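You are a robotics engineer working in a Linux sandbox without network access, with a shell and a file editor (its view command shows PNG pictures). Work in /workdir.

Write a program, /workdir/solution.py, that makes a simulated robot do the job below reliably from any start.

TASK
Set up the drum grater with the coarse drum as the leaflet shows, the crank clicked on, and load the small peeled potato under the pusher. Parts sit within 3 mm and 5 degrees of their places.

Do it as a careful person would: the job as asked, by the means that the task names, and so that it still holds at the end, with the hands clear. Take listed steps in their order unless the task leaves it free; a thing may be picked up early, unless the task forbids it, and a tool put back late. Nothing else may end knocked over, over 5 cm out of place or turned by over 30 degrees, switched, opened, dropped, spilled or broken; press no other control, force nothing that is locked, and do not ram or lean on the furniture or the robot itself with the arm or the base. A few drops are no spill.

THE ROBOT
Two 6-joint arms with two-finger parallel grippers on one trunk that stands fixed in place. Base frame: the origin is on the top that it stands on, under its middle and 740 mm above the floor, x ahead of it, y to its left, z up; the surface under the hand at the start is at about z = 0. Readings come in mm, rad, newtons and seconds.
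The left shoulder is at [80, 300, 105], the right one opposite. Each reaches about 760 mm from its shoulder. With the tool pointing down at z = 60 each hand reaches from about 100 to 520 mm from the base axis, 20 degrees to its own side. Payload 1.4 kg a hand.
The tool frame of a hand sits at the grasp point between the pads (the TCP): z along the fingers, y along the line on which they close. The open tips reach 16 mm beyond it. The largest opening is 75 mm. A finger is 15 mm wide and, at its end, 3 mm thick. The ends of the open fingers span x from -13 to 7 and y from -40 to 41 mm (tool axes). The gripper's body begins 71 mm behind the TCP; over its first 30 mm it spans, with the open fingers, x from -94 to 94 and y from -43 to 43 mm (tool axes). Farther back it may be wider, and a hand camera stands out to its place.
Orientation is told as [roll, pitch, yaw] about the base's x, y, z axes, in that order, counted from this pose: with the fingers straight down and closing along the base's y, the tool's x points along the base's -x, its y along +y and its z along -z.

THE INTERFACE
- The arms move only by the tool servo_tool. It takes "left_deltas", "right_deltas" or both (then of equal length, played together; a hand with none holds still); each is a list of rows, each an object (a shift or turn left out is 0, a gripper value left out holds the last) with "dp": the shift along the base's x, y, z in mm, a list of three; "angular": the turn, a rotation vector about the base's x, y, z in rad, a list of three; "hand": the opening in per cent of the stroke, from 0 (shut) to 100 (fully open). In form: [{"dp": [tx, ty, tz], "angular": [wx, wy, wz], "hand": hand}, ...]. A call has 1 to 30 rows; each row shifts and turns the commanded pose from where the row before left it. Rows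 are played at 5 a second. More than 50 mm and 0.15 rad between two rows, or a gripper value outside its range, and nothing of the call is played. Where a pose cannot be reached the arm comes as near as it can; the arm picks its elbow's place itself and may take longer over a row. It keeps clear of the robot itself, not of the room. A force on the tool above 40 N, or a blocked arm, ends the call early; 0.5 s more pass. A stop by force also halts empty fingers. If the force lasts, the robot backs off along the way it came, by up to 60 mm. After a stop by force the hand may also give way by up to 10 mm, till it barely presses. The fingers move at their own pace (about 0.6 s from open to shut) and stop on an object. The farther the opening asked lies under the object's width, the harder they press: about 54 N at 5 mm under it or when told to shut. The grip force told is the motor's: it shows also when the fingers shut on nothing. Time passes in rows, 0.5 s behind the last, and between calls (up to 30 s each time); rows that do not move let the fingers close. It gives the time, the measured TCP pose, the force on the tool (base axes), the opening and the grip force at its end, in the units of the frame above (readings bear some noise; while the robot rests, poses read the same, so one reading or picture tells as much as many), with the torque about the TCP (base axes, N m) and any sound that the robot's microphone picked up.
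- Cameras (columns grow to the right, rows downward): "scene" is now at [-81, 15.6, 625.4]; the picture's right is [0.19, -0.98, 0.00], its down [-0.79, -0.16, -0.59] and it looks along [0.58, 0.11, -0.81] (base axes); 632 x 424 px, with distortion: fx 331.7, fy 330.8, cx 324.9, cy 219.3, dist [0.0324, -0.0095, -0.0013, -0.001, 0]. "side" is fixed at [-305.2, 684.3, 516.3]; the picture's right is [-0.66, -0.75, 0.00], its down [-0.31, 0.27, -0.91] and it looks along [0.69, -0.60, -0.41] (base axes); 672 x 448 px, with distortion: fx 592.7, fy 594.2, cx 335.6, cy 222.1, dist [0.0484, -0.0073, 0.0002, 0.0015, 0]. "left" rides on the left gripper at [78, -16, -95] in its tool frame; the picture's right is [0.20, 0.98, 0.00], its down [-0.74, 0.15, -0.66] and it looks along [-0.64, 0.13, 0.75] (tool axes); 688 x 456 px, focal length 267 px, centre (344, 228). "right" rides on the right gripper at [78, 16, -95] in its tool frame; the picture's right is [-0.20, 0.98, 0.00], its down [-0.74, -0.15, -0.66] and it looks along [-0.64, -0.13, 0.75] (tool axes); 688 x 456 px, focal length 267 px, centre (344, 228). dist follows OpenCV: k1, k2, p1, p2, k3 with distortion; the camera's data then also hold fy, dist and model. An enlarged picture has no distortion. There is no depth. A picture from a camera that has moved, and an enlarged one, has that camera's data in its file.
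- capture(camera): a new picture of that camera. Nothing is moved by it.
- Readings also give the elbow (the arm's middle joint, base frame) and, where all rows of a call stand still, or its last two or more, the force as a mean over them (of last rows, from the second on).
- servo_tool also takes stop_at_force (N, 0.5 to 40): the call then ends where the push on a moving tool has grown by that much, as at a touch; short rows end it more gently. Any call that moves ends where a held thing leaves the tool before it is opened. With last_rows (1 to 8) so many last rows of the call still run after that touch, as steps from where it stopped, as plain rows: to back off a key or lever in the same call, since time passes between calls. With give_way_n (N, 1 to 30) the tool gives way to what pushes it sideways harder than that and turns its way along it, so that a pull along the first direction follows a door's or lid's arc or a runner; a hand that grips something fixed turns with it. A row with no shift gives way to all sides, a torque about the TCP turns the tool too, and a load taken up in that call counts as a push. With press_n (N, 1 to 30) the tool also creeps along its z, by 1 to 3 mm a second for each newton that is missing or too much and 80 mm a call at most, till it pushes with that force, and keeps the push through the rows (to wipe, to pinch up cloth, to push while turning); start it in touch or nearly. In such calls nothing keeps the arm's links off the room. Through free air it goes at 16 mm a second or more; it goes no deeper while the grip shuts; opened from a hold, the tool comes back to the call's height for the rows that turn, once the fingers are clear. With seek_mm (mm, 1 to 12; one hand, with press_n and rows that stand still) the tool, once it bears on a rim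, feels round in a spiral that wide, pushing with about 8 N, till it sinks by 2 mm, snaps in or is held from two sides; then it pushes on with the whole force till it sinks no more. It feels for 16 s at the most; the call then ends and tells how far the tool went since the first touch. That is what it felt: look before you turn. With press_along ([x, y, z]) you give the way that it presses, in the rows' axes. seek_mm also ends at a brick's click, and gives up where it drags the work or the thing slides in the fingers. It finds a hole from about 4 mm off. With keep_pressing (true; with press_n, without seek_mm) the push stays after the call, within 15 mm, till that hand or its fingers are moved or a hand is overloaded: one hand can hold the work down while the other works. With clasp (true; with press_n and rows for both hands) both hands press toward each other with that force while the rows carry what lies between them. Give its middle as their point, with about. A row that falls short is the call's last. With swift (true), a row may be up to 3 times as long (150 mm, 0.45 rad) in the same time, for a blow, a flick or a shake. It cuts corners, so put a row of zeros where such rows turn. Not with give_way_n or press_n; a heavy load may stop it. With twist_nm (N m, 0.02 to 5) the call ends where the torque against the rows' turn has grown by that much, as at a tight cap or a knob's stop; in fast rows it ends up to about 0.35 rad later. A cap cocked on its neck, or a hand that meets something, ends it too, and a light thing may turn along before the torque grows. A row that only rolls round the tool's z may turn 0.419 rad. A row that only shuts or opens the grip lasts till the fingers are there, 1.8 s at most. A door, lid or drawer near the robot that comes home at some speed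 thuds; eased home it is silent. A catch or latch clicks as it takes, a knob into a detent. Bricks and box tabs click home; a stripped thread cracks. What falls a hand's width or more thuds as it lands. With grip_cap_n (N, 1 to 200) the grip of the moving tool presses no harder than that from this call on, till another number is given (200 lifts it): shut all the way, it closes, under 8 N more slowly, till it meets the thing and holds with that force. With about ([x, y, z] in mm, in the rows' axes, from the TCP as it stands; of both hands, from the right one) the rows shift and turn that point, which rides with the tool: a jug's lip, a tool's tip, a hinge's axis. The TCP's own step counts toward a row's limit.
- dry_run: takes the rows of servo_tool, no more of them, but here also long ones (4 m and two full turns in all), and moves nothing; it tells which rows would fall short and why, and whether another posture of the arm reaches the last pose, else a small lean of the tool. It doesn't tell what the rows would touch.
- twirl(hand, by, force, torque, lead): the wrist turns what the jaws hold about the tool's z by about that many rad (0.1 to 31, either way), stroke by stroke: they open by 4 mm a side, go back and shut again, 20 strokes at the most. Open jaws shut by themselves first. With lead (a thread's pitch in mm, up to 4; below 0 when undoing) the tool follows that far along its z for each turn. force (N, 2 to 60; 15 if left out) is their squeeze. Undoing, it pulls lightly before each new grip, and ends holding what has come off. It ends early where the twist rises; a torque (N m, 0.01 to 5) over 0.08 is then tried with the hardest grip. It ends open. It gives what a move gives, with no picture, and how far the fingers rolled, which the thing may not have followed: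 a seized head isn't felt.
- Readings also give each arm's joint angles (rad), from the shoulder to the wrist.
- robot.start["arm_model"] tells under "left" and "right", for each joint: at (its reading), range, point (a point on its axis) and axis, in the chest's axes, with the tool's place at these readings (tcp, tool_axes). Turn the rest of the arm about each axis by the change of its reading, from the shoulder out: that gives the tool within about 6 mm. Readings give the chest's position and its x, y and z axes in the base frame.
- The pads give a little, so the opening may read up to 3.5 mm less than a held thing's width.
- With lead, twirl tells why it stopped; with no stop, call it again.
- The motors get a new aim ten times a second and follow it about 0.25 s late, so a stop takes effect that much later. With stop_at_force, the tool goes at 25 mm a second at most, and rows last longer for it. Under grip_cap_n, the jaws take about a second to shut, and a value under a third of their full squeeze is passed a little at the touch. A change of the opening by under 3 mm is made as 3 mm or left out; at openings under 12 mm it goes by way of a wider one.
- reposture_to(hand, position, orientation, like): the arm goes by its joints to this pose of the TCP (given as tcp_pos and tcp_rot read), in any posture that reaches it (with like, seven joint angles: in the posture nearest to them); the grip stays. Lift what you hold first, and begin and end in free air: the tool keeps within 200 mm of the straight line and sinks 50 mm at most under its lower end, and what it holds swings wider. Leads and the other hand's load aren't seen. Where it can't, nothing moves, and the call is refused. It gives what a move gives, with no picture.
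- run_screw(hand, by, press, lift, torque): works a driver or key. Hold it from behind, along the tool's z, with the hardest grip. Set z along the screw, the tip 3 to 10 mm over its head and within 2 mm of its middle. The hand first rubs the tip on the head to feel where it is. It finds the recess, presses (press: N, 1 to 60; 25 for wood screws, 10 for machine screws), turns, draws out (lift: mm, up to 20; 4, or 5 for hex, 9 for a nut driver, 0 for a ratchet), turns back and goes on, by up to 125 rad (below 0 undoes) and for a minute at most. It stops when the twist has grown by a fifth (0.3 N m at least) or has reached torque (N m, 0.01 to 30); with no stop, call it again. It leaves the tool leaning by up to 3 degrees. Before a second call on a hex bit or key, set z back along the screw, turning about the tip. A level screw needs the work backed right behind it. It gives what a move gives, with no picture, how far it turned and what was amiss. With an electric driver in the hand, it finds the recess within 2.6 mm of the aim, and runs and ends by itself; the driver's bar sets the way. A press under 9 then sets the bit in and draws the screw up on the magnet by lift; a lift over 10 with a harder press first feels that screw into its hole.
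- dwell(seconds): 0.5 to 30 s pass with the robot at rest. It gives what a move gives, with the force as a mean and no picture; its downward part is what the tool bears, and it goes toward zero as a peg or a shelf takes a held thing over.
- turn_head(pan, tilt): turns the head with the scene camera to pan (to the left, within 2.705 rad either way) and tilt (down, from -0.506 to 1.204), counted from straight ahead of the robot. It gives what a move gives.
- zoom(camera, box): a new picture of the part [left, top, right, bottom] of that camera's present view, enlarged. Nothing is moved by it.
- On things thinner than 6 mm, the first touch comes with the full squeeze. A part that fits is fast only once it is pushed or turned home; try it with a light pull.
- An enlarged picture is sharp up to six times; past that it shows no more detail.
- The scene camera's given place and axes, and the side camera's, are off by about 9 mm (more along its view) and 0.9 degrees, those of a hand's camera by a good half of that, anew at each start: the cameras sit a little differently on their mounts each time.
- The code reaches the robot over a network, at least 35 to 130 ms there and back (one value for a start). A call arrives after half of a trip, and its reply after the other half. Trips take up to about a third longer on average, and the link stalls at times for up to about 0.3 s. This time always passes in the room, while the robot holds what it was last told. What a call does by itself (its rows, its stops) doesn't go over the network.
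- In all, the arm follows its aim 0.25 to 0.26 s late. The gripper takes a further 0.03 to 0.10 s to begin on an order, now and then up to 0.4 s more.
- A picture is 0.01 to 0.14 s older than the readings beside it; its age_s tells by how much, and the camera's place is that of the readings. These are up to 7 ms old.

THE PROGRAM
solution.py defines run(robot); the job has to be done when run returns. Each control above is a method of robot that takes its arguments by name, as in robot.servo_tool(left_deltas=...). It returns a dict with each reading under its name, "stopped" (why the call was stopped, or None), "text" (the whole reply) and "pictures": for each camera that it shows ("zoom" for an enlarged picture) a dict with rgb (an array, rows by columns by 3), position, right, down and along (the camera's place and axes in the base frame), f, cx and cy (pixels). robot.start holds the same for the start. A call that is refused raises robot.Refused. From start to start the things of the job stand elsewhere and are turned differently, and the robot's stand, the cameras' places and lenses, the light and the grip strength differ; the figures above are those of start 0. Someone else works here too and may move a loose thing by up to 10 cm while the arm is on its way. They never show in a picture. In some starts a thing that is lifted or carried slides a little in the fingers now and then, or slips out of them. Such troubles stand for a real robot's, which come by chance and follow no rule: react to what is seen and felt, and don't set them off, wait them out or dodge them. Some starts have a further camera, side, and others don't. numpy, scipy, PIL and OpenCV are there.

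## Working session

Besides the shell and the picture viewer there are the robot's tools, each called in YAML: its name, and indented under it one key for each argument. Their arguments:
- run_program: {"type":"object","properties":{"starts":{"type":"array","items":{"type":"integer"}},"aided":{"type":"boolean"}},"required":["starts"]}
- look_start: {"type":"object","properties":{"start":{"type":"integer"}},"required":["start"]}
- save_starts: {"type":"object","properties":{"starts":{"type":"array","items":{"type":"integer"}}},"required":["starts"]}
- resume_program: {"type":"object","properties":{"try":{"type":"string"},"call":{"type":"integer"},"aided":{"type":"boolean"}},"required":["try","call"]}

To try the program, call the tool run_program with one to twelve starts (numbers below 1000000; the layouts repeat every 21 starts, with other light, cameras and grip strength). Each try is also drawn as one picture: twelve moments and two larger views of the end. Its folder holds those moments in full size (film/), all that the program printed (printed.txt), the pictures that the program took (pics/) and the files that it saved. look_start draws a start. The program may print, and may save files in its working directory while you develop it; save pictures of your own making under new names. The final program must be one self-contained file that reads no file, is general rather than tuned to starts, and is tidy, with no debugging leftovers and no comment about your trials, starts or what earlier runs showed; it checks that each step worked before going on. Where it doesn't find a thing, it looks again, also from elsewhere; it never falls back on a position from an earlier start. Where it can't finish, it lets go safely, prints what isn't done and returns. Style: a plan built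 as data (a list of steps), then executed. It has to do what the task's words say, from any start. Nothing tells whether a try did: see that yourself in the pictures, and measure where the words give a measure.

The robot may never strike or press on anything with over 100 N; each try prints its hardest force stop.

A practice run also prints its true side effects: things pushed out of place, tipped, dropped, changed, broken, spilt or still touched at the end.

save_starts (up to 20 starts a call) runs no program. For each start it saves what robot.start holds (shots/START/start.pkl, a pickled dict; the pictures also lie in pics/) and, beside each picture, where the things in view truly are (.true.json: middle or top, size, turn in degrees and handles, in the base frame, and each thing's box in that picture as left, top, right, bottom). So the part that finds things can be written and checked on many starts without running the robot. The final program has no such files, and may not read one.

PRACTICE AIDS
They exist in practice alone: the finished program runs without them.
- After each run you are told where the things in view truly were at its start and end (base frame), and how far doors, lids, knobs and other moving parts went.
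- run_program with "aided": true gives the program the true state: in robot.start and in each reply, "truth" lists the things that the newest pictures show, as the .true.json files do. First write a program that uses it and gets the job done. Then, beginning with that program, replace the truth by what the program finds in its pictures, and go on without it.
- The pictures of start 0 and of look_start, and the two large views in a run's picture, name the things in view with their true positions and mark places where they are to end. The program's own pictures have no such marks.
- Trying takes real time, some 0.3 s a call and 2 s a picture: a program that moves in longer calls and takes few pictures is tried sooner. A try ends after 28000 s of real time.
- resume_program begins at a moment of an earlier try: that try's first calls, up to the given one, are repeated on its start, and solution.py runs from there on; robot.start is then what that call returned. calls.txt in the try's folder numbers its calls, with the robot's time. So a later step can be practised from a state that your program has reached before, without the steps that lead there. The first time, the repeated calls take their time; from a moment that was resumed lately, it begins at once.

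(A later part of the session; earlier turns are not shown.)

```bash
cd /workdir; cat src/a_geom.py src/b_shape.py src/c_parts.py
```

```text
import collections
import functools
import itertools
import math
import re

import cv2
import numpy as np
from scipy.spatial.distance import cdist
from scipy.spatial.transform import Rotation

# ----------------------------------------------------------------------------
# Poses: 4 x 4 matrices, millimetres and radians
# ----------------------------------------------------------------------------

X, Y, Z = np.eye(3)
DEG = math.pi / 180


def unit(v):
    v = np.asarray(v, float)
    return v / np.maximum(np.linalg.norm(v, axis=-1, keepdims=True), 1e-12)


def rot(vector):
    return cv2.Rodrigues(np.asarray(vector, float))[0]


def rotvec(R):
    return Rotation.from_matrix(R).as_rotvec()


def pose(p=(0, 0, 0), R=np.eye(3)):
    T = np.eye(4)
    T[:3, :3], T[:3, 3] = R, p
    return T


def turn(vector, about=(0, 0, 0)):
    R = rot(vector)
    return pose(about - R @ np.asarray(about, float), R)


def frame(p, z, y):
    """The pose at p whose z axis is z and whose y axis lies nearest to y."""
    z = unit(z)
    x = unit(np.cross(y, z))
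    return pose(p, np.column_stack([x, np.cross(z, x), z]))


def inv(T):
    out = np.zeros_like(T)
    out[..., :3, :3] = np.swapaxes(T[..., :3, :3], -1, -2)
    out[..., :3, 3] = -np.einsum('...ji,...j->...i', T[..., :3, :3], T[..., :3, 3])
    out[..., 3, 3] = 1
    return out


def apply(T, points):
    return np.asarray(points, float) @ np.swapaxes(T[..., :3, :3], -1, -2) + (
        T[:3, 3] if T.ndim == 2 else T[..., None, :3, 3])


def shifted(T, d):
    return pose(d) @ T


def nudged(T, step):
    """T shifted by step[:3] and turned by step[3:] about its own origin."""
    return pose(T[:3, 3] + step[:3], rot(step[3:]) @ T[:3, :3])


def step_to(A, B):
    return np.concatenate([B[:3, 3] - A[:3, 3], rotvec(B[:3, :3] @ A[:3, :3].T)])


def gap(A, B):
    step = step_to(A, B)
    return np.linalg.norm(step[:3]), np.linalg.norm(step[3:])


def wrap(angle):
    return (angle + math.pi) % (2 * math.pi) - math.pi


def yaw_of(T):
    return math.atan2(T[1, 0], T[0, 0])


# ----------------------------------------------------------------------------
# Arm kinematics
# ----------------------------------------------------------------------------

SIDE = {'left': 1.0, 'right': -1.0}
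OTHER = {'left': 'right', 'right': 'left'}
TOOL_DOWN = np.diag([-1.0, 1.0, -1.0])
UPPER_ARM, FOREARM, FOREARM_BEND, WRIST = 264.0, 252.24, 0.24017, 74.04
TOOL_AHEAD, TOOL_ASIDE = 166.3, 44.0
Q_LOW = np.array([-2.5, -1.536, 0.035, -1.536, -1.536, -2.059])
Q_HIGH = np.array([2.5, 2.059, 3.054, 1.536, 1.536, 2.059])
NEAREST = 60.0    # any nearer to its column's axis, the wrist leaves the first joint ill defined


def column(side):
    return np.array([60.0, 300 * SIDE[side], 105.0])


def chain(side, q):
    """Points (shoulder, elbow, wrist, wrist end), joint axes and tool pose."""
    q = np.asarray(q, float)
    angle = [q[..., i, None] for i in range(6)]
    out = np.cos(angle[0]) * X + np.sin(angle[0]) * Y
    across = np.cos(angle[0]) * Y - np.sin(angle[0]) * X

    def leaning(a):
        return np.sin(a) * out + np.cos(a) * Z

    pitch = angle[1] + angle[2] + angle[3]
    shoulder = column(side) + 20 * out
    elbow = shoulder + UPPER_ARM * leaning(angle[1])
    wrist = elbow + FOREARM * leaning(angle[1] + angle[2] - FOREARM_BEND)
    end = wrist + WRIST * leaning(pitch)
    z = np.cos(angle[4]) * leaning(pitch) + np.sin(angle[4]) * across
    x0 = leaning(pitch + math.pi / 2)
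    x = np.cos(angle[5]) * x0 + np.sin(angle[5]) * np.cross(z, x0)
    T = np.zeros(q.shape[:-1] + (4, 4))
    T[..., :3, :] = np.stack([x, np.cross(z, x), z, end + TOOL_AHEAD * z + TOOL_ASIDE * x], -1)
    T[..., 3, 3] = 1
    return (shoulder, elbow, wrist, end), (Z + 0 * z, across, across, across, -x0, z), T


def forward(side, q):
    return chain(side, q)[2]


def jacobian(side, q):
    (shoulder, elbow, wrist, end), axes, T = chain(side, q)
    pivots = (column(side), shoulder, elbow, wrist, end, end)
    return np.array([np.concatenate([np.cross(a, T[:3, 3] - p), a]) for a, p in zip(axes, pivots)]).T


def inverse(side, T):
    """Joint angles for tool poses, and how far inside their ranges they lie."""
    x, z = T[..., :3, 0], T[..., :3, 2]
    end = T[..., :3, 3] - TOOL_AHEAD * z - TOOL_ASIDE * x - column(side)
    q1 = np.arctan2(end[..., 1], end[..., 0])
    c, s = np.cos(q1), np.sin(q1)
    pitch = np.arctan2(z[..., 0] * c + z[..., 1] * s, z[..., 2])
    q5 = np.arcsin(np.clip(z[..., 1] * c - z[..., 0] * s, -1, 1))
    r = np.hypot(end[..., 0], end[..., 1]) - 20 - WRIST * np.sin(pitch)
    h = end[..., 2] - WRIST * np.cos(pitch)
    cos_elbow = (r * r + h * h - UPPER_ARM ** 2 - FOREARM ** 2) / (2 * UPPER_ARM * FOREARM)
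    bend = np.arccos(np.clip(cos_elbow, -1, 1))
    q2 = np.arctan2(r, h) - np.arctan2(FOREARM * np.sin(bend), UPPER_ARM + FOREARM * np.cos(bend))
    q3 = bend + FOREARM_BEND
    x0 = np.stack([np.cos(pitch) * c, np.cos(pitch) * s, -np.sin(pitch)], -1)
    q6 = np.arctan2((x * np.cross(z, x0)).sum(-1), (x * x0).sum(-1))
    q = np.stack([q1, q2, q3, wrap(pitch - q2 - q3), q5, q6], -1)
    room = np.minimum(q - Q_LOW, Q_HIGH - q).min(-1)
    folding = (np.hypot(end[..., 0], end[..., 1]) - NEAREST) / 200
    return q, np.minimum.reduce([room, bend - 0.3, 1.4 - np.abs(q5), folding])


def read_pose(reply, side):
    R = Rotation.from_euler('xyz', reply[side + '_tcp_rot']).as_matrix() @ TOOL_DOWN
    return pose(reply[side + '_tcp_pos'], R)
# ----------------------------------------------------------------------------
# Shapes: unions of convex solids, with the lines that show in a picture
# ----------------------------------------------------------------------------

COLOURS = ('green', 'red', 'cream', 'steel', 'yellow', 'black', 'wood', 'potato')


class Solid:
    """A convex body lofted through rings of corners that run anticlockwise."""

    def __init__(self, colour, rings, lines=True, shown=slice(None)):
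        rings = np.asarray(rings, float)
        after = np.roll(rings, -1, 1)
        axis = unit(np.cross(rings[0], after[0]).sum(0))
        walls = unit(np.cross(after[1:] - rings[:-1], rings[1:] - after[:-1]))
        caps = np.broadcast_to(axis, rings[:1].shape)
        faces = np.concatenate([-caps, walls, caps])
        normals = np.concatenate([walls.reshape(-1, 3), [-axis, axis]])
        self.colour = COLOURS.index(colour)
        self.corners = rings.reshape(-1, 3)
        self.planes = normals, (self.corners @ normals.T).max(0)
        self.centre = (self.corners.min(0) + self.corners.max(0)) / 2
        self.half = self.corners.max(0) - self.centre
        self.radius = np.linalg.norm(self.corners - self.centre, axis=1).max()
        self.wires = np.concatenate([np.stack(ends, -2).reshape(-1, 2, 3)
                                     for ends in ((rings, after), (rings[:-1], rings[1:]))])
        around = np.stack([rings, after, faces[:-1], faces[1:]], -2)[shown].reshape(-1, 4, 3)
        along = np.stack([rings[:-1], rings[1:], np.roll(walls, 1, 1), walls], -2).reshape(-1, 4, 3)
        self.edges = np.concatenate([around, along])[:None if lines else 0]

    def mark(self, ring, normal):
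        """Adds the outline of an opening in the face with this normal."""
        normal = np.broadcast_to(normal, ring.shape)
        self.edges = np.concatenate([self.edges, np.stack([ring, np.roll(ring, -1, 0), normal, normal], 1)])
        return self

    def height_over(self, points):
        """How far points lie outside at the least; below zero inside."""
        return (points @ self.planes[0].T - self.planes[1]).max(-1)

    def blocks(self, eye, rays):
        """Which of the stretches from eye to eye + rays pass through the body."""
        normals, offsets = self.planes
        slope = rays @ normals.T
        with np.errstate(divide='ignore', invalid='ignore'):
            t = (offsets - 0.2 - normals @ eye) / slope
        enter = np.where(slope < 0, t, 0).max(1)
        return enter < np.where(slope >= 0, t, 1).min(1)


def circle(centre, radius, axis=Z, corners=40):
    a = np.arange(corners) * 2 * math.pi / corners
    u = np.roll(np.abs(axis), 1)
    return centre + radius * (np.outer(np.cos(a), u) + np.outer(np.sin(a), np.cross(axis, u)))


def oblong(centre, length, width, radius=0.0):
    """A level rectangle, with round corners if radius is given."""
    points = []
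    for k, (i, j) in enumerate([(1, 1), (-1, 1), (-1, -1), (1, -1)]):
        for a in (k + np.linspace(0, 1, 6 if radius else 1)) * math.pi / 2:
            points.append([i * (length / 2 - radius) + radius * math.cos(a),
                           j * (width / 2 - radius) + radius * math.sin(a), 0])
    return np.array(points) + centre


def lathe(colour, profile, axis=Z, origin=(0, 0, 0), corners=40, lines=True):
    """A round body from (place along the axis, radius) pairs."""
    return Solid(colour, [circle(origin + h * axis, r, axis, corners) for h, r in profile], lines)


def block(colour, x, y, z, radius=0.0, lines=True):
    """A box from its spans along x, y and z."""
    middle = np.array([sum(x) / 2, sum(y) / 2, 0])
    return Solid(colour, [oblong(middle + h * Z, x[1] - x[0], y[1] - y[0], radius) for h in z], lines)


class Shape:
    """A rigid thing made of solids."""

    def __init__(self, *solids):
        self.solids = solids
        self.corners = np.concatenate([s.corners for s in solids])
        self.centre = (self.corners.min(0) + self.corners.max(0)) / 2
        self.half = self.corners.max(0) - self.centre
        self.radius = np.linalg.norm(self.corners - self.centre, axis=1).max()
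        self.edges = np.concatenate([s.edges for s in solids])
        self.colours = np.concatenate([np.full(len(s.edges), s.colour) for s in solids])
        bend = (self.edges[:, 2] * self.edges[:, 3]).sum(1)
        self.crisp = (bend < math.cos(28 * DEG)) | (self.edges[:, 2] == self.edges[:, 3]).all(1)

    def lines(self, eye, count):
        """Evenly spread points on the lines that face the eye.

        Gives their edges, their places along these, and whether they are on an outline.
        """
        a, b, n1, n2 = self.edges.transpose(1, 0, 2)
        sight = unit(eye - a)
        f1, f2 = (n1 * sight).sum(1), (n2 * sight).sum(1)
        outline = (f1 > 0) != (f2 > 0)
        shown = np.flatnonzero(outline | self.crisp & (np.minimum(f1, f2) > 0.05))
        length = np.linalg.norm(np.cross(b[shown] - a[shown], sight[shown]), axis=1) + 1e-9
        ends = np.cumsum(length)
        at = (np.arange(count) + 0.5) / count * ends[-1]
        k = np.searchsorted(ends, at)
        return shown[k], 1 - (ends[k] - at) / length[k], outline[shown[k]]

    def on_edges(self, edge, t):
        return self.edges[edge, 0] + t[:, None] * (self.edges[edge, 1] - self.edges[edge, 0])

    def hides(self, eye, points):
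        rays = points - eye
        length = np.linalg.norm(rays, axis=1)
        hidden = np.zeros(len(points), bool)
        for solid in self.solids:
            to = solid.centre - eye
            ahead = rays @ to / length
            near = np.flatnonzero(~hidden & (to @ to - ahead ** 2 < solid.radius ** 2)
                                  & (ahead - solid.radius < length))
            if len(near) and (to @ to > (solid.radius + 12) ** 2 or solid.height_over(eye) > 12):
                hidden[near] = solid.blocks(eye, rays[near])
        return hidden

    def height_over(self, points, reach=40.0):
        """The clearance of points from the shape, told truly only up to reach."""
        out = np.full(len(points), reach)
        near = np.flatnonzero((np.abs(points - self.centre) < self.half + reach).all(1))
        for solid in self.solids if len(near) else ():
            close = near[(np.abs(points[near] - solid.centre) < solid.half + reach).all(1)]
            out[close] = np.minimum(out[close], solid.height_over(points[close]))
        return out

    @functools.lru_cache(maxsize=200)
    def skin(self, spacing):
        """Points spread over the shape's corners and edges."""
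        a, b = np.concatenate([s.wires for s in self.solids]).transpose(1, 0, 2)
        points = np.concatenate([np.linspace(p, q, int(np.linalg.norm(q - p) / spacing * 2) + 2) for p, q in zip(a, b)])
        chosen, distance = [], np.linalg.norm(points - self.centre, axis=1) + spacing
        while distance.max() > 0.6 * spacing:
            chosen.append(points[distance.argmax()])
            distance = np.minimum(distance, np.linalg.norm(points - chosen[-1], axis=1))
        return np.array(chosen)


class Bowl(Shape):
    """A round shape that is open at the top, so that a finger can reach in."""

    def __init__(self, colour, profile):
        super().__init__(lathe(colour, profile))
        corners = np.array([(0, 0), *profile], float)
        self.wall = np.concatenate([np.linspace(a, b, 16) for a, b in zip(corners, corners[1:])])

    def height_over(self, points, reach=40.0):
        out = np.full(len(points), reach)
        near = (np.abs(points - self.centre) < self.half + reach).all(1)
        flat = np.column_stack([points[near, 2], np.hypot(points[near, 0], points[near, 1])])
        out[near] = np.minimum(cdist(flat, self.wall).min(1) - 1, reach)
        return out


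class Balls:
    """A rough shape made of spheres."""

    def __init__(self, centres, radii):
        self.centres, self.radii = centres, radii

    def hides(self, eye, points):
        rays, to = points - eye, self.centres - eye
        t = np.clip(rays @ to.T / (rays ** 2).sum(1)[:, None], 0, 1)
        return (np.linalg.norm(t[..., None] * rays[:, None] - to, axis=-1) < self.radii).any(1)

    def height_over(self, points, reach=40.0):
        return np.minimum((cdist(points, self.centres) - self.radii).min(1), reach)


class Frame:
    """A pose that is counted from a parent frame, or from the robot's base."""

    def __init__(self, name, T=np.eye(4), shape=None, parent=None):
        self.name, self.local, self.shape, self.parent = name, T, shape, parent
        self.slack, self.support = np.zeros((6, 6)), 0.0

    @property
    def T(self):
        return self.local if self.parent is None else self.parent.T @ self.local

    @property
    def centre(self):
        return apply(self.T, self.shape.centre)

    def lineage(self):
        return [self] + (self.parent.lineage() if self.parent else [])

    def attach(self, parent, T=None):
        """Hangs the frame on another parent, staying where it is or going to T."""
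        T = self.T if T is None else T
        self.parent, self.local = parent, T if parent is None else inv(parent.T) @ T


def hidden_by(things, eye, points):
    hidden = np.zeros(len(points), bool)
    for thing in things:
        back = inv(thing.T)
        open_ = np.flatnonzero(~hidden)
        hidden[open_] = thing.shape.hides(apply(back, eye), apply(back, points[open_]))
    return hidden
# ----------------------------------------------------------------------------
# The things of the job, and the robot's own body
# ----------------------------------------------------------------------------

def at(x=0.0, y=0.0, z=0.0):
    return np.array([x, y, z], float)


def drum_shape(colour):
    return Shape(lathe(colour, [(0, 29.5), (8.1, 29.5)], X).mark(circle(at(), 23.8, X), -X),
                 lathe('steel', [(8.1, 26.3), (74, 26.3)], X),
                 lathe(colour, [(74, 26.8), (80.2, 26.8), (83.7, 23.8)], X),
                 lathe(colour, [(83.7, 5.8), (104, 5.8), (107, 4)], X, corners=24))


def with_pin_holes(solid, x, y, z):
    for sign in (1, -1):
        solid.mark(circle(at(x, sign * y, z), 4.1, Y, 16), sign * Y)
    return solid


def hopper():
    solid = block('cream', (-29, 29), (-27, 27), (62, 156)).mark(oblong(at(z=156), 52, 48), Z)
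    for sign in (1, -1):
        solid.mark(np.array([at(29 * sign, y, z) for y, z in ((24, 62), (24, 156), (-24, 156), (-24, 62))]), sign * X)
    return solid


def plate_shape():
    plate = block('black', (-35.7, 34), (-99.4, 99.4), (0, 0.7), 8.8)
    for x, y in itertools.product((-20.8, 19.2), (-96.2, -49.8, 49.8, 96.2)):
        plate.mark(circle(at(x, y, 0.7), 3, Z, 12), Z)
    return Shape(plate, lathe('black', [(0, 42), (64, 42)], corners=12, lines=False))


def leaflet_shape():
    """A card that leans back on a stand, its foot on the y axis."""
    up, out = at(0.451, 0, 0.893), at(-0.893, 0, 0.451)

    def outline(low, high, right, left):
        return np.array([low * up + left * Y, low * up + right * Y, high * up + right * Y, high * up + left * Y])

    card = Solid('cream', [outline(2, 305, -210, 210) - out, outline(2, 305, -210, 210)])
    for panel in ((11, 275, -201, 201), (100, 188, -201, 0), (100, 188, 0, 201)):
        card.mark(outline(*panel), out)
    return Shape(card, Solid('cream', [oblong(at(100), 190, 416), oblong(at(154, 0, 266), 30, 416)], False))


SHAPES = {
    'base': Shape(
        block('green', (-95, 95), (-58, 58), (0, 13.8), 24.6),
        lathe('green', [(13.8, 41.1), (17.6, 41.1)], origin=at(-36)),
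        block('green', (20.3, 69.7), (-23.7, 23.7), (13.8, 80), 4),
        with_pin_holes(Solid('green', [oblong(at(45, 0, z), 36 - c, 34 - c)
                                       for z, c in ((80, 0), (99.8, 0), (104, 5.8))]), 45, 17, 92)),
    'housing': Shape(
        with_pin_holes(block('cream', (-25, 25), (-24, 24), (0, 33.1)), 0, 24, 12.1),
        lathe('cream', [(-42.2, 31.7), (40.1, 31.7)], X, at(z=62))
        .mark(circle(at(-42.2, 0, 62), 27.6, X), -X).mark(circle(at(40.1, 0, 62), 6.6, X, 16), X),
        hopper()),
    'pin': Shape(
        lathe('red', [(0, 9), (17.4, 9)], X, corners=24),
        lathe('steel', [(17.4, 3.55), (72.3, 3.55), (74, 2)], X, corners=24)),
    'drum': drum_shape('red'),
    'fine drum': drum_shape('yellow'),
    'crank': Shape(
        lathe('green', [(0, 11), (23.8, 11)], X, corners=24).mark(circle(at(), 7.85, X, 24), -X),
        block('green', (18.1, 23.4), (-7.2, 7.2), (-57.3, -5)),
        lathe('red', [(24, 7.4), (26.2, 9.8), (28.4, 10.9), (53, 10.9), (54.6, 10.4),
                      (55.6, 9.5), (56, 8.4)], X, at(z=-52), 24)),
    'pusher': Shape(
        block('green', (-24.6, 24.6), (-22.7, 22.7), (0, 47), 3),
        block('green', (-29, 29), (-27, 27), (47, 50.4), 5),
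        lathe('green', [(50.4, 8.8), (60.6, 8.8)], corners=24),
        lathe('green', [(60.6, 8.8), (64.5, 14.8), (74, 14.8)], corners=24)),
    'bowl': Bowl('steel', [(0, 36), (10, 41.9), (21, 46.2), (47, 49.8)]),
    'potato': Shape(lathe('potato', [(-21.6 * math.cos(a), 21.6 * math.sin(a)) for a in np.linspace(0.2, 2.94, 11)],
                          X, corners=20)),
    'board': Shape(block('wood', (-125, 125), (-115, 115), (0, 10), 10)),
    'leaflet': leaflet_shape(),
    'plate': plate_shape(),
}

# The wooden cradles on which parts are laid out, in the level frame under the part's near end.
CRADLES = {'pin': Shape(block('wood', (21, 61), (-15, 15), (10, 26))),
           'drum': Shape(block('wood', (24, 72), (-31, 31), (10, 27)))}

# What a thing rests on: its own directions that can point up, the usual ones first.
RESTS = {
    'board': [[Z]], 'leaflet': [[Z]], 'base': [[Z]],
    'housing': [[Z], [X, Y, -Y], [-X, -Z]],
    'drum': [[Z], [X]], 'fine drum': [[Z]],
    'pusher': [[Z], [X, Y, -Z]],
    'bowl': [[Z]],
    'crank': [[Y, -Y]],
    'pin': [[at(0.34, 0, 0.94), at(-0.1, 0, 1)], [X]],
    'potato': [[Z]],
}
KNOB = at(44, 0, -52)
ROUGHNESS = {'potato': 1.0, 'leaflet': 0.7}    # mm, where a shape is known less well than usual
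ROUND = {'bowl': Z, 'drum': X, 'fine drum': X, 'pin': X, 'potato': X}

WEIGHTS = {'base': 0.0, 'bowl': 0.6, 'housing': 1.5, 'pin': 0.2, 'drum': 0.9, 'crank': 0.3, 'potato': 0.45, 'pusher': 0.6}


# Where a part ends on another and the way it goes there; how far from home it is clear of the other,
# first touches it, and is let go; its point that touches first; the hardest push at the entry and after it (N);
# and its play across the way.
Seat = collections.namedtuple('Seat', 'on local way clear touch short lead nudge push play')
SEATS = {
    'bowl': Seat('base', pose(at(-36, 0, 13.8)), -Z, 8, 4, 1.5, at(), 2, 2, 2.5),
    'housing': Seat('base', pose(at(45, 0, 80)), -Z, 24, 24, 0, at(), 7, 12, 0.7),
    'pin': Seat('housing', pose(at(0, -41.4, 12.1), rot(math.pi / 2 * Z)), Y, 57, 57, 18, at(74), 3.5, 6, 0.5),
    'drum': Seat('housing', pose(at(-50.3, 0, 61.4)), X, 99, 76, 12, at(84), 3.5, 6, 0.6),
    'crank': Seat('housing', pose(at(41, 0, 61.6)), -X, 16, 16, 0, at(), 4, 28, 0.6),
    'potato': Seat('housing', pose(at(0, 0, 109)), -Z, 70, 66, 64, at(), 2, 2, 3),
    'pusher': Seat('housing', pose(at(0, 0, 129.5)), -Z, 27, 27, 5, at(), 3, 3, 1),
}


def spins(axis, step, span=360):
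    return np.array([turn(a * DEG * axis) for a in range(0, span, step)])


# Turns that leave a part as it is; the potato is kept as level as it lay, so that the pusher comes down fully.
TURNS = {'bowl': spins(Z, 15), 'pin': spins(X, 10), 'drum': spins(X, 10), 'pusher': spins(Z, 180), 'potato': spins(Z, 15)}


def variants(name, T):
    return T @ TURNS.get(name, np.eye(4)[None])


def on_seat(thing):
    return thing.name in SEATS and thing.parent is not None and thing.parent.name == SEATS[thing.name].on


def miss(thing):
    """How far a part is from its seat along its way, and across it; the crank's hub tells the one, its knob the other."""
    seat = SEATS[thing.name]
    points = [at(), KNOB] if thing.name == 'crank' else [thing.shape.centre] * 2
    first, second = apply(seat.local, points) - apply(thing.local, points)
    return first @ seat.way, np.linalg.norm(np.cross(second, seat.way))


def in_line(thing):
    """The pose nearest to a part's own that lies squarely on the way to its seat."""
    seat = SEATS[thing.name]
    R = seat.local[:3, :3].T @ thing.local[:3, :3]
    axis = X if thing.name == 'crank' else ROUND.get(thing.name)
    if axis is None:
        home = min(variants(thing.name, seat.local), key=lambda T: gap(T, thing.local)[1])
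    else:
        home = seat.local @ pose(R=rot(np.cross(R @ axis, axis)) @ R)
        home[:3, :3] = Rotation.from_matrix(home[:3, :3]).as_matrix()
    return shifted(home, -miss(thing)[0] * seat.way)


def resting(shape, up, spot, yaw):
    """The pose of a shape that stands with this direction up and its middle over a spot."""
    R = rot(yaw * Z) @ frame((0, 0, 0), up, Y if abs(up[1]) < 0.5 else X)[:3, :3].T
    return pose(spot - R @ shape.centre * [1, 1, 0] - (shape.corners @ R[2]).min() * Z, R)


# Sections through a finger: z, back and front along x, inner and outer face beyond the gap.
FINGER = ((-61, -62, 7.3, 4, 25), (-50, -63, 7.3, 3.2, 22.5), (-29.5, -43.3, 7.2, 1.9, 14.2),
          (-13.5, -28.7, 7.1, 0.9, 7.5), (-3.5, -19.8, 7.1, 0.3, 5.6), (8.5, -8.6, 7, 0, 3.6),
          (13.7, -3.5, 6.9, 0, 2.6))


def span(a, b):
    return min(a, b), max(a, b)


def camera_mount(side):
    m = -SIDE[side]
    return frame((77.5, 16 * m, -95.5), (-0.643, -0.133 * m, 0.7543), (-0.7385, -0.1532 * m, -0.6566))


@functools.lru_cache(maxsize=400)
def finger_solids(opening):
    solids = []
    for sign in (1, -1):
        rings = []
        for z, back, front, inner, outer in FINGER:
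            low, high = span(sign * (opening / 2 + inner), sign * (opening / 2 + outer))
            rings.append([(front, high, z), (back, high, z), (back, low, z), (front, low, z)])
        solids += [Solid('black', rings[k:k + 2], k > 1, slice(1, 2 if k == 5 else 0)) for k in range(6)]
    return solids


@functools.lru_cache(maxsize=400)
def hand_shape(side, opening):
    m, half = -SIDE[side], opening / 2
    boxes = [((-50, 12), span(m * (-half - 24), m * (33 - half)), (-76, -60)),
             ((-90, -35), span(m * (half + 24), m * (half - 33)), (-76, -58)),
             ((-94, 6), (-45, 45), (-92, -71)),
             ((-94, -70), (-16, 16), (-122, -92)),
             ((79, 104), span(m * 2, m * 34), (-124, -96)),
             ((-15, 79), span(m * 2, m * 20), (-130, -112))]
    return Shape(*finger_solids(opening), *(block('black', *box, lines=False) for box in boxes),
                 lathe('black', [(-175, 31), (-92, 31)], origin=at(-TOOL_ASIDE), corners=8, lines=False))


@functools.lru_cache(maxsize=400)
def hand_skin(side, opening):
    """Points on the fingers, and on the rest of the hand."""
    solids = hand_shape(side, opening).solids
    return Shape(*solids[:12]).skin(13), Shape(*solids[12:]).skin(22)


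@functools.lru_cache(maxsize=400)
def finger_skin(opening):
    """Close points on the front halves of the fingers."""
    solids = finger_solids(opening)
    return Shape(*solids[2:6], *solids[8:]).skin(5)


LINK_RADII = np.array([52, 40, 38, 42, 56, 46, 36, 36, 38, 48, 46, 42, 40.0])


def link_centres(side, q):
    (shoulder, elbow, wrist, end), axes, _ = chain(side, q)
    ahead = unit(wrist - elbow)
    bracket = elbow + 60 * (math.cos(FOREARM_BEND) * np.cross(ahead, axes[1]) - math.sin(FOREARM_BEND) * ahead)
    upper = [shoulder + t * (elbow - shoulder) for t in (0, 0.27, 0.5, 0.73, 1)]
    fore = [bracket + t * (wrist - bracket) for t in (0.1, 0.35, 0.55, 0.77, 1)]
    return np.stack(upper + fore + [end, end + 50 * axes[4], end + 85 * axes[4]], -2)


TRUNK = Frame('trunk', shape=Balls(np.array([at(-80 * t, 0, 30 + 600 * t) for t in np.linspace(0, 1, 16)]),
                                   np.array([70, 65] + [45] * 12 + [65, 75.0])))
```

```bash
cd /workdir; cat src/d_view.py src/e_fit.py src/f_space.py
```

```text
# ----------------------------------------------------------------------------
# Pictures, and fitting shapes to them
# ----------------------------------------------------------------------------

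DIRECTIONS = 8


def ramp(value, low, high):
    return np.clip((value - low) / (high - low), 0, 1)


def camera_pose(picture):
    return frame(picture['position'], picture['along'], picture['down'])


def sample(image, points):
    points = points.astype(np.float32).reshape(len(points), -1, 2)
    return cv2.remap(image, points, None, cv2.INTER_LINEAR)


def in_strips(function, *images):
    """Works on pictures a few rows at a time, to spare memory; the function gives a list of layers."""
    strips = zip(*(np.array_split(image, 8) for image in images))
    return [np.vstack(layer) for layer in zip(*(function(*strip) for strip in strips))]


class View:
    """A picture without distortion, tied to the frame of its camera."""

    def __init__(self, camera, picture, white=None):
        rgb = np.asarray(picture['rgb'])
        self.camera, self.f = camera, float(picture['f'])
        self.middle = np.array([picture['cx'], picture['cy']], float) - 0.5
        self.size = np.array(rgb.shape[1::-1])
        if 'dist' in picture:
            K = np.array([[self.f, 0, self.middle[0]], [0, self.f, self.middle[1]], [0, 0, 1]])
            lens = K * [[1, 1, 1], [1, picture['fy'] / self.f, 1], [1, 1, 1]]
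            maps = cv2.initUndistortRectifyMap(lens, np.asarray(picture['dist'], float), None, K,
                                               tuple(self.size), cv2.CV_32FC1)
            rgb = cv2.remap(rgb, *maps, cv2.INTER_CUBIC, borderMode=cv2.BORDER_REPLICATE)
        self.rgb = rgb
        smooth = cv2.GaussianBlur(rgb.astype(np.float32), (0, 0), 0.7)
        self.white = self.find_white(smooth) if white is None else white
        self.colours = in_strips(lambda strip: self.classify(strip / self.white), smooth)
        level = 110 * np.log(smooth + 60)
        self.slopes = [cv2.Scharr(level, cv2.CV_32F, *d, scale=1 / 32) for d in ((1, 0), (0, 1))]
        self.maps = {}

    @staticmethod
    def find_white(rgb):
        """The colour cast, from the pale surfaces in the picture."""
        flat = rgb[::4, ::4].reshape(-1, 3)
        top, low = flat.max(1), flat.min(1)
        pale = flat[(low > 0.7 * top) & (top > 90) & (top < 248)]
        cast = np.median(pale / pale.mean(1, keepdims=True), 0) if len(pale) > 200 else np.ones(3)
        return cast.astype(np.float32)

    @staticmethod
    def classify(rgb):
        """For each of COLOURS, how well each pixel matches it, from 0 to 1."""
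        r, g, b = cv2.split(rgb + 6)
        top = np.maximum(np.maximum(r, g), b)
        tint = 1 - np.minimum(np.minimum(r, g), b) / top
        green = ramp(g / r, 1.06, 1.2) * ramp(g / b, 0.98, 1.08)
        red = ramp(r / g, 1.45, 1.9) * ramp(b / g, 0.66, 0.8)
        cream = ramp(tint, 0.36, 0.24) * ramp(top, 45, 75) * (1 - green)
        yellow = ramp(b / g, 0.5, 0.38) * ramp(g / r, 0.66, 0.74)
        black = ramp(top, 125, 90) * ramp(tint, 0.36, 0.24) * (1 - green)
        wood = ramp(r / g, 1.15, 1.25) * ramp(b / g, 0.88, 0.78) * (1 - yellow)
        potato = ramp(b / g, 0.86, 0.76) * ramp(g / r, 0.82, 0.88) * ramp(g / r, 1.12, 1.04) * (1 - yellow)
        return [green, red, cream, 1 - np.maximum(green, red), yellow, black, wood, potato]

    def pixels(self, local):
        return self.middle + self.f * local[..., :2] / np.maximum(local[..., 2:], 1.0)

    def project(self, points):
        return self.pixels(apply(inv(self.camera.T), points))

    def inside(self, pixels, border=3):
        return ((pixels >= border) & (pixels < self.size - 1 - border)).all(-1)

    def rays(self, pixels):
        local = np.concatenate([(pixels - self.middle) / self.f, np.ones(pixels.shape[:-1] + (1,))], -1)
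        return local @ self.camera.T[:3, :3].T

    def on_level(self, pixels, z):
        """Where the rays through these pixels come down to the height z."""
        eye, rays = self.camera.T[:3, 3], self.rays(np.asarray(pixels, float))
        return eye + rays * (z - eye[2]) / np.minimum(rays[..., 2:], -1e-3)

    @staticmethod
    def sharpness(gx, gy, nx, ny):
        """The picture's slope across a line, less its slope along the line."""
        across = np.sqrt(((gx * nx + gy * ny) ** 2).sum(-1))
        return across, np.maximum(across - 1.5 * np.sqrt(((gy * nx - gx * ny) ** 2).sum(-1)), 0)

    def search_maps(self, shrink):
        """Maps of edges by direction, then of colours, at a smaller size."""
        if shrink not in self.maps:
            size = tuple(-(-self.size // shrink))
            maps = []
            for a in np.arange(DIRECTIONS) * math.pi / DIRECTIONS:
                edge, = in_strips(lambda *g: self.sharpness(*g, math.cos(a), math.sin(a))[1:], *self.slopes)
                edge = cv2.dilate(edge * edge / (edge * edge + 9), np.ones((shrink | 1,) * 2, np.uint8))
                edge = cv2.resize(edge, size, interpolation=cv2.INTER_AREA)
                maps.append(cv2.GaussianBlur(edge, (0, 0), 0.7) - 0.5 * cv2.GaussianBlur(edge, (0, 0), 4))
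            self.maps[shrink] = maps + [cv2.resize(c, size, interpolation=cv2.INTER_AREA) if shrink > 1 else c
                                        for c in self.colours]
        return self.maps[shrink]


class Trace:
    """The points on a thing's lines that a view should show."""

    def __init__(self, view, thing, others=(), count=400, border=3):
        shape, T = thing.shape, thing.T
        eye = view.camera.T[:3, 3]
        own_eye = apply(inv(T), eye)
        edge, t, outline = shape.lines(own_eye, count)
        own = shape.on_edges(edge, t)
        to_camera = inv(view.camera.T) @ T
        local = apply(to_camera, own)
        keep = np.flatnonzero((local[:, 2] > 15) & view.inside(view.pixels(local), border))
        keep = keep[~shape.hides(own_eye, own[keep])]
        self.unhidden = len(keep)
        keep = keep[~hidden_by([o for o in others if o is not thing], eye, apply(T, own[keep]))]
        self.view, self.thing, self.share = view, thing, len(keep) / count
        self.edge, self.t, self.outline, self.own = edge[keep], t[keep], outline[keep], own[keep]
        self.colour = shape.colours[self.edge]
        a, b, n1, n2 = shape.edges[self.edge].transpose(1, 0, 2)
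        local = local[keep]
        self.pixels = view.pixels(local)
        along = unit(view.pixels(local + 0.1 * unit(b - a) @ to_camera[:3, :3].T) - self.pixels)
        outward = view.pixels(local + 0.1 * (n1 + n2) @ to_camera[:3, :3].T) - self.pixels
        normal = along[:, ::-1] * [1, -1]
        self.normal = normal * np.where((normal * outward).sum(1) < 0, -1, 1)[:, None]
        self.scale = view.f / local[:, 2]

    def __len__(self):
        return len(self.edge)

    def now(self):
        return self.view.project(apply(self.thing.T, self.own))

    def colour_at(self, pixels):
        out = np.zeros(pixels.shape[:-1], np.float32)
        for c in np.unique(self.colour):
            mine = self.colour == c
            out[mine] = sample(self.view.colours[c], pixels[mine]).reshape(out[mine].shape)
        return out

    def find_edges(self, reach, most=4):
        """Looks along the normals for edges: their offsets, and how good they are."""
        steps = np.arange(-reach - 1, reach + 2)
        line = self.pixels[:, None] + steps[:, None] * self.normal[:, None]
        aside = self.normal[:, None, ::-1] * [1.5, -1.5]
        gx, gy = (sum(sample(s, line + k * aside) for k in (-1, 0, 1)) / 3 for s in self.view.slopes)
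        slope, clean = self.view.sharpness(gx, gy, self.normal[:, :1, None], self.normal[:, 1:, None])
        inner = self.colour_at(line - 2.2 * self.normal[:, None])
        outer = self.colour_at(line + 2.2 * self.normal[:, None])
        match = np.where(self.outline[:, None], inner, np.maximum(inner, outer))
        good = clean ** 2 / (clean ** 2 + 4) * (0.25 + 0.75 * match)
        before, here, after = slope[:, :-2], slope[:, 1:-1], slope[:, 2:]
        good = np.where((here > before) & (here >= after), good[:, 1:-1], 0)
        place = steps[1:-1] + 0.5 * (after - before) / np.maximum(2 * here - before - after, 1e-6)
        best = np.argsort(-good, 1)[:, :most]
        self.good = np.take_along_axis(good, best, 1)
        self.offsets = np.where(self.good > 0, np.take_along_axis(place, best, 1), 1e3)

    def weigh(self, moved, spread):
        """For points moved along their normals: how far off their edges lie, and how surely."""
        miss = self.offsets - moved[..., None]
        w = self.good * np.exp(-0.5 * (miss / spread) ** 2)
        total = w.sum(-1)
        return (w * miss).sum(-1) / (total + 1e-9), total / (total + 0.15)
def slack(mm, degrees):
    """How far a pose may be off: standard deviations along and about three axes."""
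    return np.diag(np.concatenate([np.broadcast_to(mm, 3), np.broadcast_to(degrees, 3) * DEG]))


def level_slack(mm, degrees):
    return slack((mm, mm, 0), (0, 0, degrees))


def match_template(maps, layers, pixels, weights, low, span):
    """Sums the maps under a set of points for every shift from low to low + span."""
    total = np.zeros(span[::-1], np.float32)
    height, width = maps[0].shape
    for layer, (x, y), weight in zip(layers, (np.rint(pixels).astype(int) + low).tolist(), weights):
        x0, y0, x1, y1 = max(x, 0), max(y, 0), min(x + span[0], width), min(y + span[1], height)
        if x0 < x1 and y0 < y1:
            total[y0 - y:y1 - y, x0 - x:x1 - x] += weight * maps[layer][y0:y1, x0:x1]
    return total


def template(trace, shrink):
    """Points to match for a trace: (index in the trace, layer, offset in pixels, weight)."""
    index = np.arange(len(trace))
    direction = np.arctan2(trace.normal[:, 1], trace.normal[:, 0]) / math.pi * DIRECTIONS
    tinted = index[trace.outline & (trace.colour != COLOURS.index('steel'))][::2]
    return (np.concatenate([index, tinted]),
            np.concatenate([np.rint(direction).astype(int) % DIRECTIONS, DIRECTIONS + trace.colour[tinted]]),
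            np.concatenate([0 * trace.normal, -(1.5 + shrink) * trace.normal[tinted]]),
            np.concatenate([np.full(len(index), 1 / len(index)), np.full(len(tinted), 0.4 / max(len(tinted), 1))]))


class Fit:
    """Moves frames, each within its slack, till the things' lines lie on the pictures' edges."""

    def __init__(self, slacks, scenery):
        self.scenery, self.free, count = scenery, {}, 0
        for f, S in slacks.items():
            S = S[:, np.abs(S).sum(0) > 0]
            self.free[f] = f.local, S, slice(count, count + S.shape[1])
            count += S.shape[1]
        self.u, self.information = np.zeros(count), np.eye(count)
        self.pairs, self.support = [], {}

    def set(self, u):
        self.u = u
        for f, (start, S, part) in self.free.items():
            f.local = nudged(start, S @ u[part])

    def motion(self, points, thing, observer):
        """How points on a thing move against an observer, by the unknowns."""
        out = np.zeros((len(points), 3, len(self.u)))
        for sign, lineage in ((1, thing.lineage()), (-1, observer.lineage())):
            for f in lineage:
                if f in self.free:
                    _, S, part = self.free[f]
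                    R = f.parent.T[:3, :3] if f.parent else np.eye(3)
                    swing = np.cross((R @ S[3:]).T, (points - f.T[:3, 3])[:, None])
                    out[:, :, part] += sign * (R @ S[:3] + swing.transpose(0, 2, 1))
        return out

    def flow(self, trace):
        """How a trace's pixels move by the unknowns."""
        camera = trace.view.camera
        points = apply(trace.thing.T, trace.own)
        local = apply(inv(camera.T), points)
        moves = camera.T[:3, :3].T @ self.motion(points, trace.thing, camera)
        return trace.scale[:, None, None] * (moves[:, :2] - (local[:, :2] / local[:, 2:])[..., None] * moves[:, 2:])

    def doubt(self, thing, observer, own_points):
        """The standard deviation, in mm, of the worst known of these points of a thing."""
        moves = self.motion(apply(thing.T, own_points), thing, observer)
        return math.sqrt(np.linalg.eigvalsh(moves @ np.linalg.inv(self.information) @ moves.transpose(0, 2, 1)).max())

    def scan(self, trace, most=3):
        """The best few coarse matches of a trace within what is still unknown."""
        root = np.linalg.cholesky(np.linalg.inv(self.information))
        flow = self.flow(trace) @ root
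        drift = flow.mean(0)
        spread = drift @ drift.T + np.eye(2)
        to_shift = drift.T @ np.linalg.inv(spread)
        bend = ((flow - drift) @ (np.eye(len(self.u)) - to_shift @ drift)).reshape(-1, len(self.u))
        _, size, modes = np.linalg.svd(bend, full_matrices=False)
        size, modes = size[:4] / math.sqrt(len(trace)), modes[:4]
        window = np.minimum(3 * np.sqrt(np.diag(spread)), 260)
        if window.max() < 5 and size[0] < 1.5:
            return [self.u]
        shrink = int(np.clip(max(window.max() / 28, size[0] / 2.5), 1, max(1, np.ptp(trace.pixels, axis=0).max() / 36)))
        step = 1.3 * shrink / np.maximum(size, 1e-3)
        while np.prod(2 * np.floor(2.6 / step) + 1) > 140:
            step *= 1.15
        reach = np.ceil(window / shrink).astype(int)
        shifts = shrink * np.stack(np.meshgrid(*(np.arange(-r, r + 1) for r in reach)), -1)
        far = np.einsum('...i,ij,...j', shifts, np.linalg.inv(spread), shifts)
        index, layers, offsets, weights = template(trace, shrink)
        found = []
        for amounts in itertools.product(*(np.arange(-(2.6 // s), 2.6 // s + 1) * s for s in step)):
            if np.linalg.norm(amounts) < 3:
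                v = modes.T @ amounts
                pixels = ((trace.pixels + flow @ v)[index] + offsets + 0.5) / shrink - 0.5
                score = match_template(trace.view.search_maps(shrink), layers, pixels, weights, -reach, 2 * reach + 1)
                score = score - 0.008 * (far + v @ v)
                for _ in range(2):
                    at = np.unravel_index(score.argmax(), score.shape)
                    found.append((score[at], v + to_shift @ shifts[at]))
                    score = np.where(np.abs(shifts - shifts[at]).max(-1) < 3 * shrink, -1, score)
        chosen = []
        for _, v in sorted(found, key=lambda item: -item[0]):
            if all(np.sqrt(((flow @ (v - w)) ** 2).sum(1).mean()) > 2.5 * shrink for w in chosen):
                chosen.append(v)
                if len(chosen) == most:
                    break
        return [self.u + root @ v for v in chosen]

    def polish(self, pairs, mean, information, spreads, count=300):
        """Settles on the nearest edges; gives the information after it and each pair's support.

        Each match has two more unknowns of its own: the thing may show a little swollen or scaled.
        """
        known, size = len(self.u), len(self.u) + 2 * len(pairs)
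        prior, support = np.eye(size), dict.fromkeys(pairs, 0.0)
        prior[:known, :known] = information
        for spread in spreads:
            terms = []
            for k, (view, thing) in enumerate(pairs):
                trace = Trace(view, thing, self.scenery, count)
                if len(trace) >= 8:
                    trace.find_edges(int(2.5 * spread + 2))
                    rough = ROUGHNESS.get(thing.name, 0.1) * trace.scale
                    rows = np.zeros((len(trace), size))
                    rows[:, :known] = np.einsum('ni,nij->nj', trace.normal, self.flow(trace))
                    rows[:, known + 2 * k] = trace.outline * np.hypot(0.3, rough)
                    rows[:, known + 2 * k + 1] = 0.003 * (trace.normal * (trace.pixels - trace.pixels.mean(0))).sum(1)
                    terms.append((trace, rows, rough, min(1, 40 / len(trace)) / (0.3 ** 2 + rough ** 2)))
            step, away = np.zeros(size), np.append(mean - self.u, np.zeros(size - known))
            for width in spread * np.array([1, 1, 1, 0.8, 0.8, 0.65, 0.65]):
                total, pull = prior.copy(), prior @ (away - step)
                for trace, rows, rough, worth in terms:
                    miss, sure = trace.weigh(rows @ step, np.maximum(width, rough)[:, None])
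                    weighted = rows.T * (sure * worth / max(1, width))
                    total += weighted @ rows
                    pull += weighted @ miss
                step = step + np.linalg.solve(total, pull)
            self.set(self.u + step[:known])
            for trace, rows, rough, _ in terms:
                miss = (trace.offsets - (rows @ step)[:, None]) / np.maximum(0.9, 0.2 * trace.scale + rough)[:, None]
                support[trace.view, trace.thing] = float((trace.good * np.exp(-0.5 * miss ** 2)).max(1).mean())
        return np.linalg.inv(np.linalg.inv(total)[:known, :known]), support

    def lock(self, view, thing, needed=0.3):
        """Finds a thing in a view, and keeps the match if enough of its lines are there."""
        trace = Trace(view, thing, self.scenery, 110)
        if len(trace) < 14:
            return False
        mean, results = self.u, []
        for start in self.scan(trace):
            self.set(start)
            information, support = self.polish([(view, thing)], mean, self.information, (4, 2, 1.2), 200)
            off = self.u - mean
            results.append((support[view, thing] - 0.004 * off @ self.information @ off, self.u, information))
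        score, u, information = max(results, key=lambda result: result[0])
        self.support[view, thing] = score
        self.set(u if score >= needed else mean)
        if score >= needed:
            self.information = information
            self.pairs.append((view, thing))
        return score >= needed

    def finish(self):
        """Settles all matches together."""
        count = len(self.u)
        self.information, support = self.polish(self.pairs, np.zeros(count), np.eye(count), (1.6, 1.0), 500)
        self.support.update(support)


def match(slacks, scenery, views, things, around):
    """Fits frames to views of things, and of those around them; in another order if the first leaves doubt.

    slacks holds one or more choices of slack for each frame; a later one is tried where an earlier one fails.
    Gives the best fit, and the pairs of a view and a thing that it should have matched.
    """
    shares = {}
    for view, thing in itertools.product(views, [*things, *around]):
        trace = Trace(view, thing, scenery, 110)
        if len(trace) >= 14 and (len(trace) > 0.3 * trace.unhidden or trace.share > 0.2):
            shares[view, thing] = math.sqrt(trace.share) * (1 if thing in things else 0.3)
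    wanted, results = [pair for pair in shares if pair[1] in things], []
    ranked = sorted(views, key=lambda view: -sum(shares.get((view, thing), 0) for thing in things))
    for level, choice in enumerate(slacks):
        for first in ranked:
            order = sorted(ranked, key=lambda view: view is not first)
            fit = Fit(choice, scenery)
            for pair in itertools.product(order, sorted([*things, *around], key=lambda t: -t.shape.radius)):
                if pair in shares:
                    fit.lock(*pair, 0.33 if pair in wanted else 0.45)
            fit.finish()
            worth = sum(fit.support[pair] * shares[pair] for pair in fit.pairs) - 0.003 * fit.u @ fit.u - 0.05 * level
            least = min([fit.support.get(pair, 0) for pair in wanted], default=1) * (fit.u @ fit.u < 45)
            results.append((worth, least, fit.u, fit))
            fit.set(0 * fit.u)
            if least > 0.58:
                break
        _, least, u, fit = max(results, key=lambda result: result[0])
        if least > 0.45:
            break
    fit.set(u)
    return fit, wanted
# ----------------------------------------------------------------------------
# Keeping clear of things, and finding ways between them
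# ----------------------------------------------------------------------------

JOINT_REACH = np.array([450, 480, 400, 260, 200, 130.0])
FAR = 45.0
BERTH = 18.0    # the robot refuses to bring its links nearer to each other than about this
ROOM_MIDDLE, ROOM_HALF = np.array([200, 0]), np.array([520, 700])    # the arms stay over the table


def clearance(points, obstacles, shy, radii=0.0):
    """The least clearance of each set of points from the table and the obstacles; the robot's body counts shy larger."""
    flat = points.reshape(-1, 3)
    reach = FAR + np.max(radii)
    height = np.minimum(np.minimum(flat[:, 2], reach), (ROOM_HALF - np.abs(flat[:, :2] - ROOM_MIDDLE)).min(1))
    for thing in obstacles:
        extra = shy * isinstance(thing.shape, Balls)
        height = np.minimum(height, thing.shape.height_over(apply(inv(thing.T), flat), reach + extra) - extra)
    return (height.reshape(points.shape[:-1]) - radii).min(-1)


def own_clearance(points, links):
    """The least clearance of each set of a hand's points from the arm's own shoulder and upper arm."""
    return (np.linalg.norm(points[:, :, None] - links[:, None, :5], axis=-1) - LINK_RADII[:5]).min((1, 2))


class Space:
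    """The postures of one arm, with its present opening and load, among obstacles."""

    random = np.random.default_rng(1)

    def __init__(self, arm, obstacles):
        self.side, self.obstacles, self.shy = arm.side, obstacles, arm.shy
        load = [apply(arm.held.local, arm.held.shape.skin(14))] if arm.held else []
        self.points = np.concatenate([*hand_skin(arm.side, round(arm.opening)), *load])

    def clearance(self, q):
        points, links = apply(forward(self.side, q), self.points), link_centres(self.side, q)
        others = [o for o in self.obstacles if o.name != self.side + ' plate']
        return np.minimum.reduce([clearance(points, self.obstacles, self.shy),
                                  np.linalg.norm((links[:, 10] - column(self.side))[:, :2], axis=1) - NEAREST,
                                  own_clearance(points[:, ::2], links) - self.shy - 5,
                                  clearance(links[:, 1:], others, self.shy + BERTH, LINK_RADII[1:]) + 5])

    def route(self, start, goal, margins=(38, 26, 16)):
        """Postures to pass through from start to goal, or None."""
        ends = np.array([start, goal])
        room = self.clearance(ends) - 2

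        def length(a, b):
            return np.linalg.norm((b - a) * JOINT_REACH, axis=-1)

        def is_free(a, b):
            q = np.linspace(a, b, int(length(a, b) / 16) + 2)
            needed = np.minimum(margin, (room + 0.2 * length(ends, q[:, None])).min(1))
            return all((self.clearance(q[k::4]) >= needed[k::4]).all() for k in range(min(4, len(q))))

        def grow(tree, target, most):
            k = int(np.argmin(length(np.array([q for q, _ in tree]), target)))
            for share in (1, 0.5, 0.2):
                t = min(1, share * most / (length(tree[k][0], target) + 1e-9))
                q = tree[k][0] + t * (target - tree[k][0])
                if is_free(tree[k][0], q):
                    tree.append((q, k))
                    return q
            return None

        def branch(tree):
            k, out = len(tree) - 1, []
            while k is not None:
                out.append(tree[k][0])
                k = tree[k][1]
            return out

        for margin in margins:
            if is_free(start, goal):
                return [goal]
            trees = [(start, None)], [(goal, None)]
            for n in range(160):
                target = start + self.random.uniform(-0.2, 1.2, 6) * (goal - start)
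                target += self.random.normal((0, -0.25, -0.15, -0.1, 0, 0), (0.25, 0.35, 0.35, 0.4, 0.35, 0.4))
                target = np.clip(target, Q_LOW + (0.1, 0.6, 0.7, 0.1, 0.3, 0.1), Q_HIGH - (0.1, 0.3, 0.3, 0.1, 0.3, 0.1))
                new = grow(trees[n % 2], target, 260)
                met = None if new is None else grow(trees[1 - n % 2], new, 3000)
                if met is not None and np.allclose(met, new):
                    path = branch(trees[0])[::-1] + branch(trees[1])[1:]
                    return self.shorten(path, is_free)[1:]
        return None

    def shorten(self, path, is_free):
        for attempt in range(14):
            k = 0
            while k + 2 < len(path) and attempt % 6 == 0:
                if is_free(path[k], path[k + 2]):
                    del path[k + 1]
                else:
                    k += 1
            if len(path) > 2:
                k = self.random.integers(1, len(path) - 1)
                q = path[k] + self.random.uniform(0, 0.7, 6) * ((path[k - 1] + path[k + 1]) / 2 - path[k])
                if is_free(path[k - 1], q) and is_free(q, path[k + 1]):
                    path[k] = q
        return path
```

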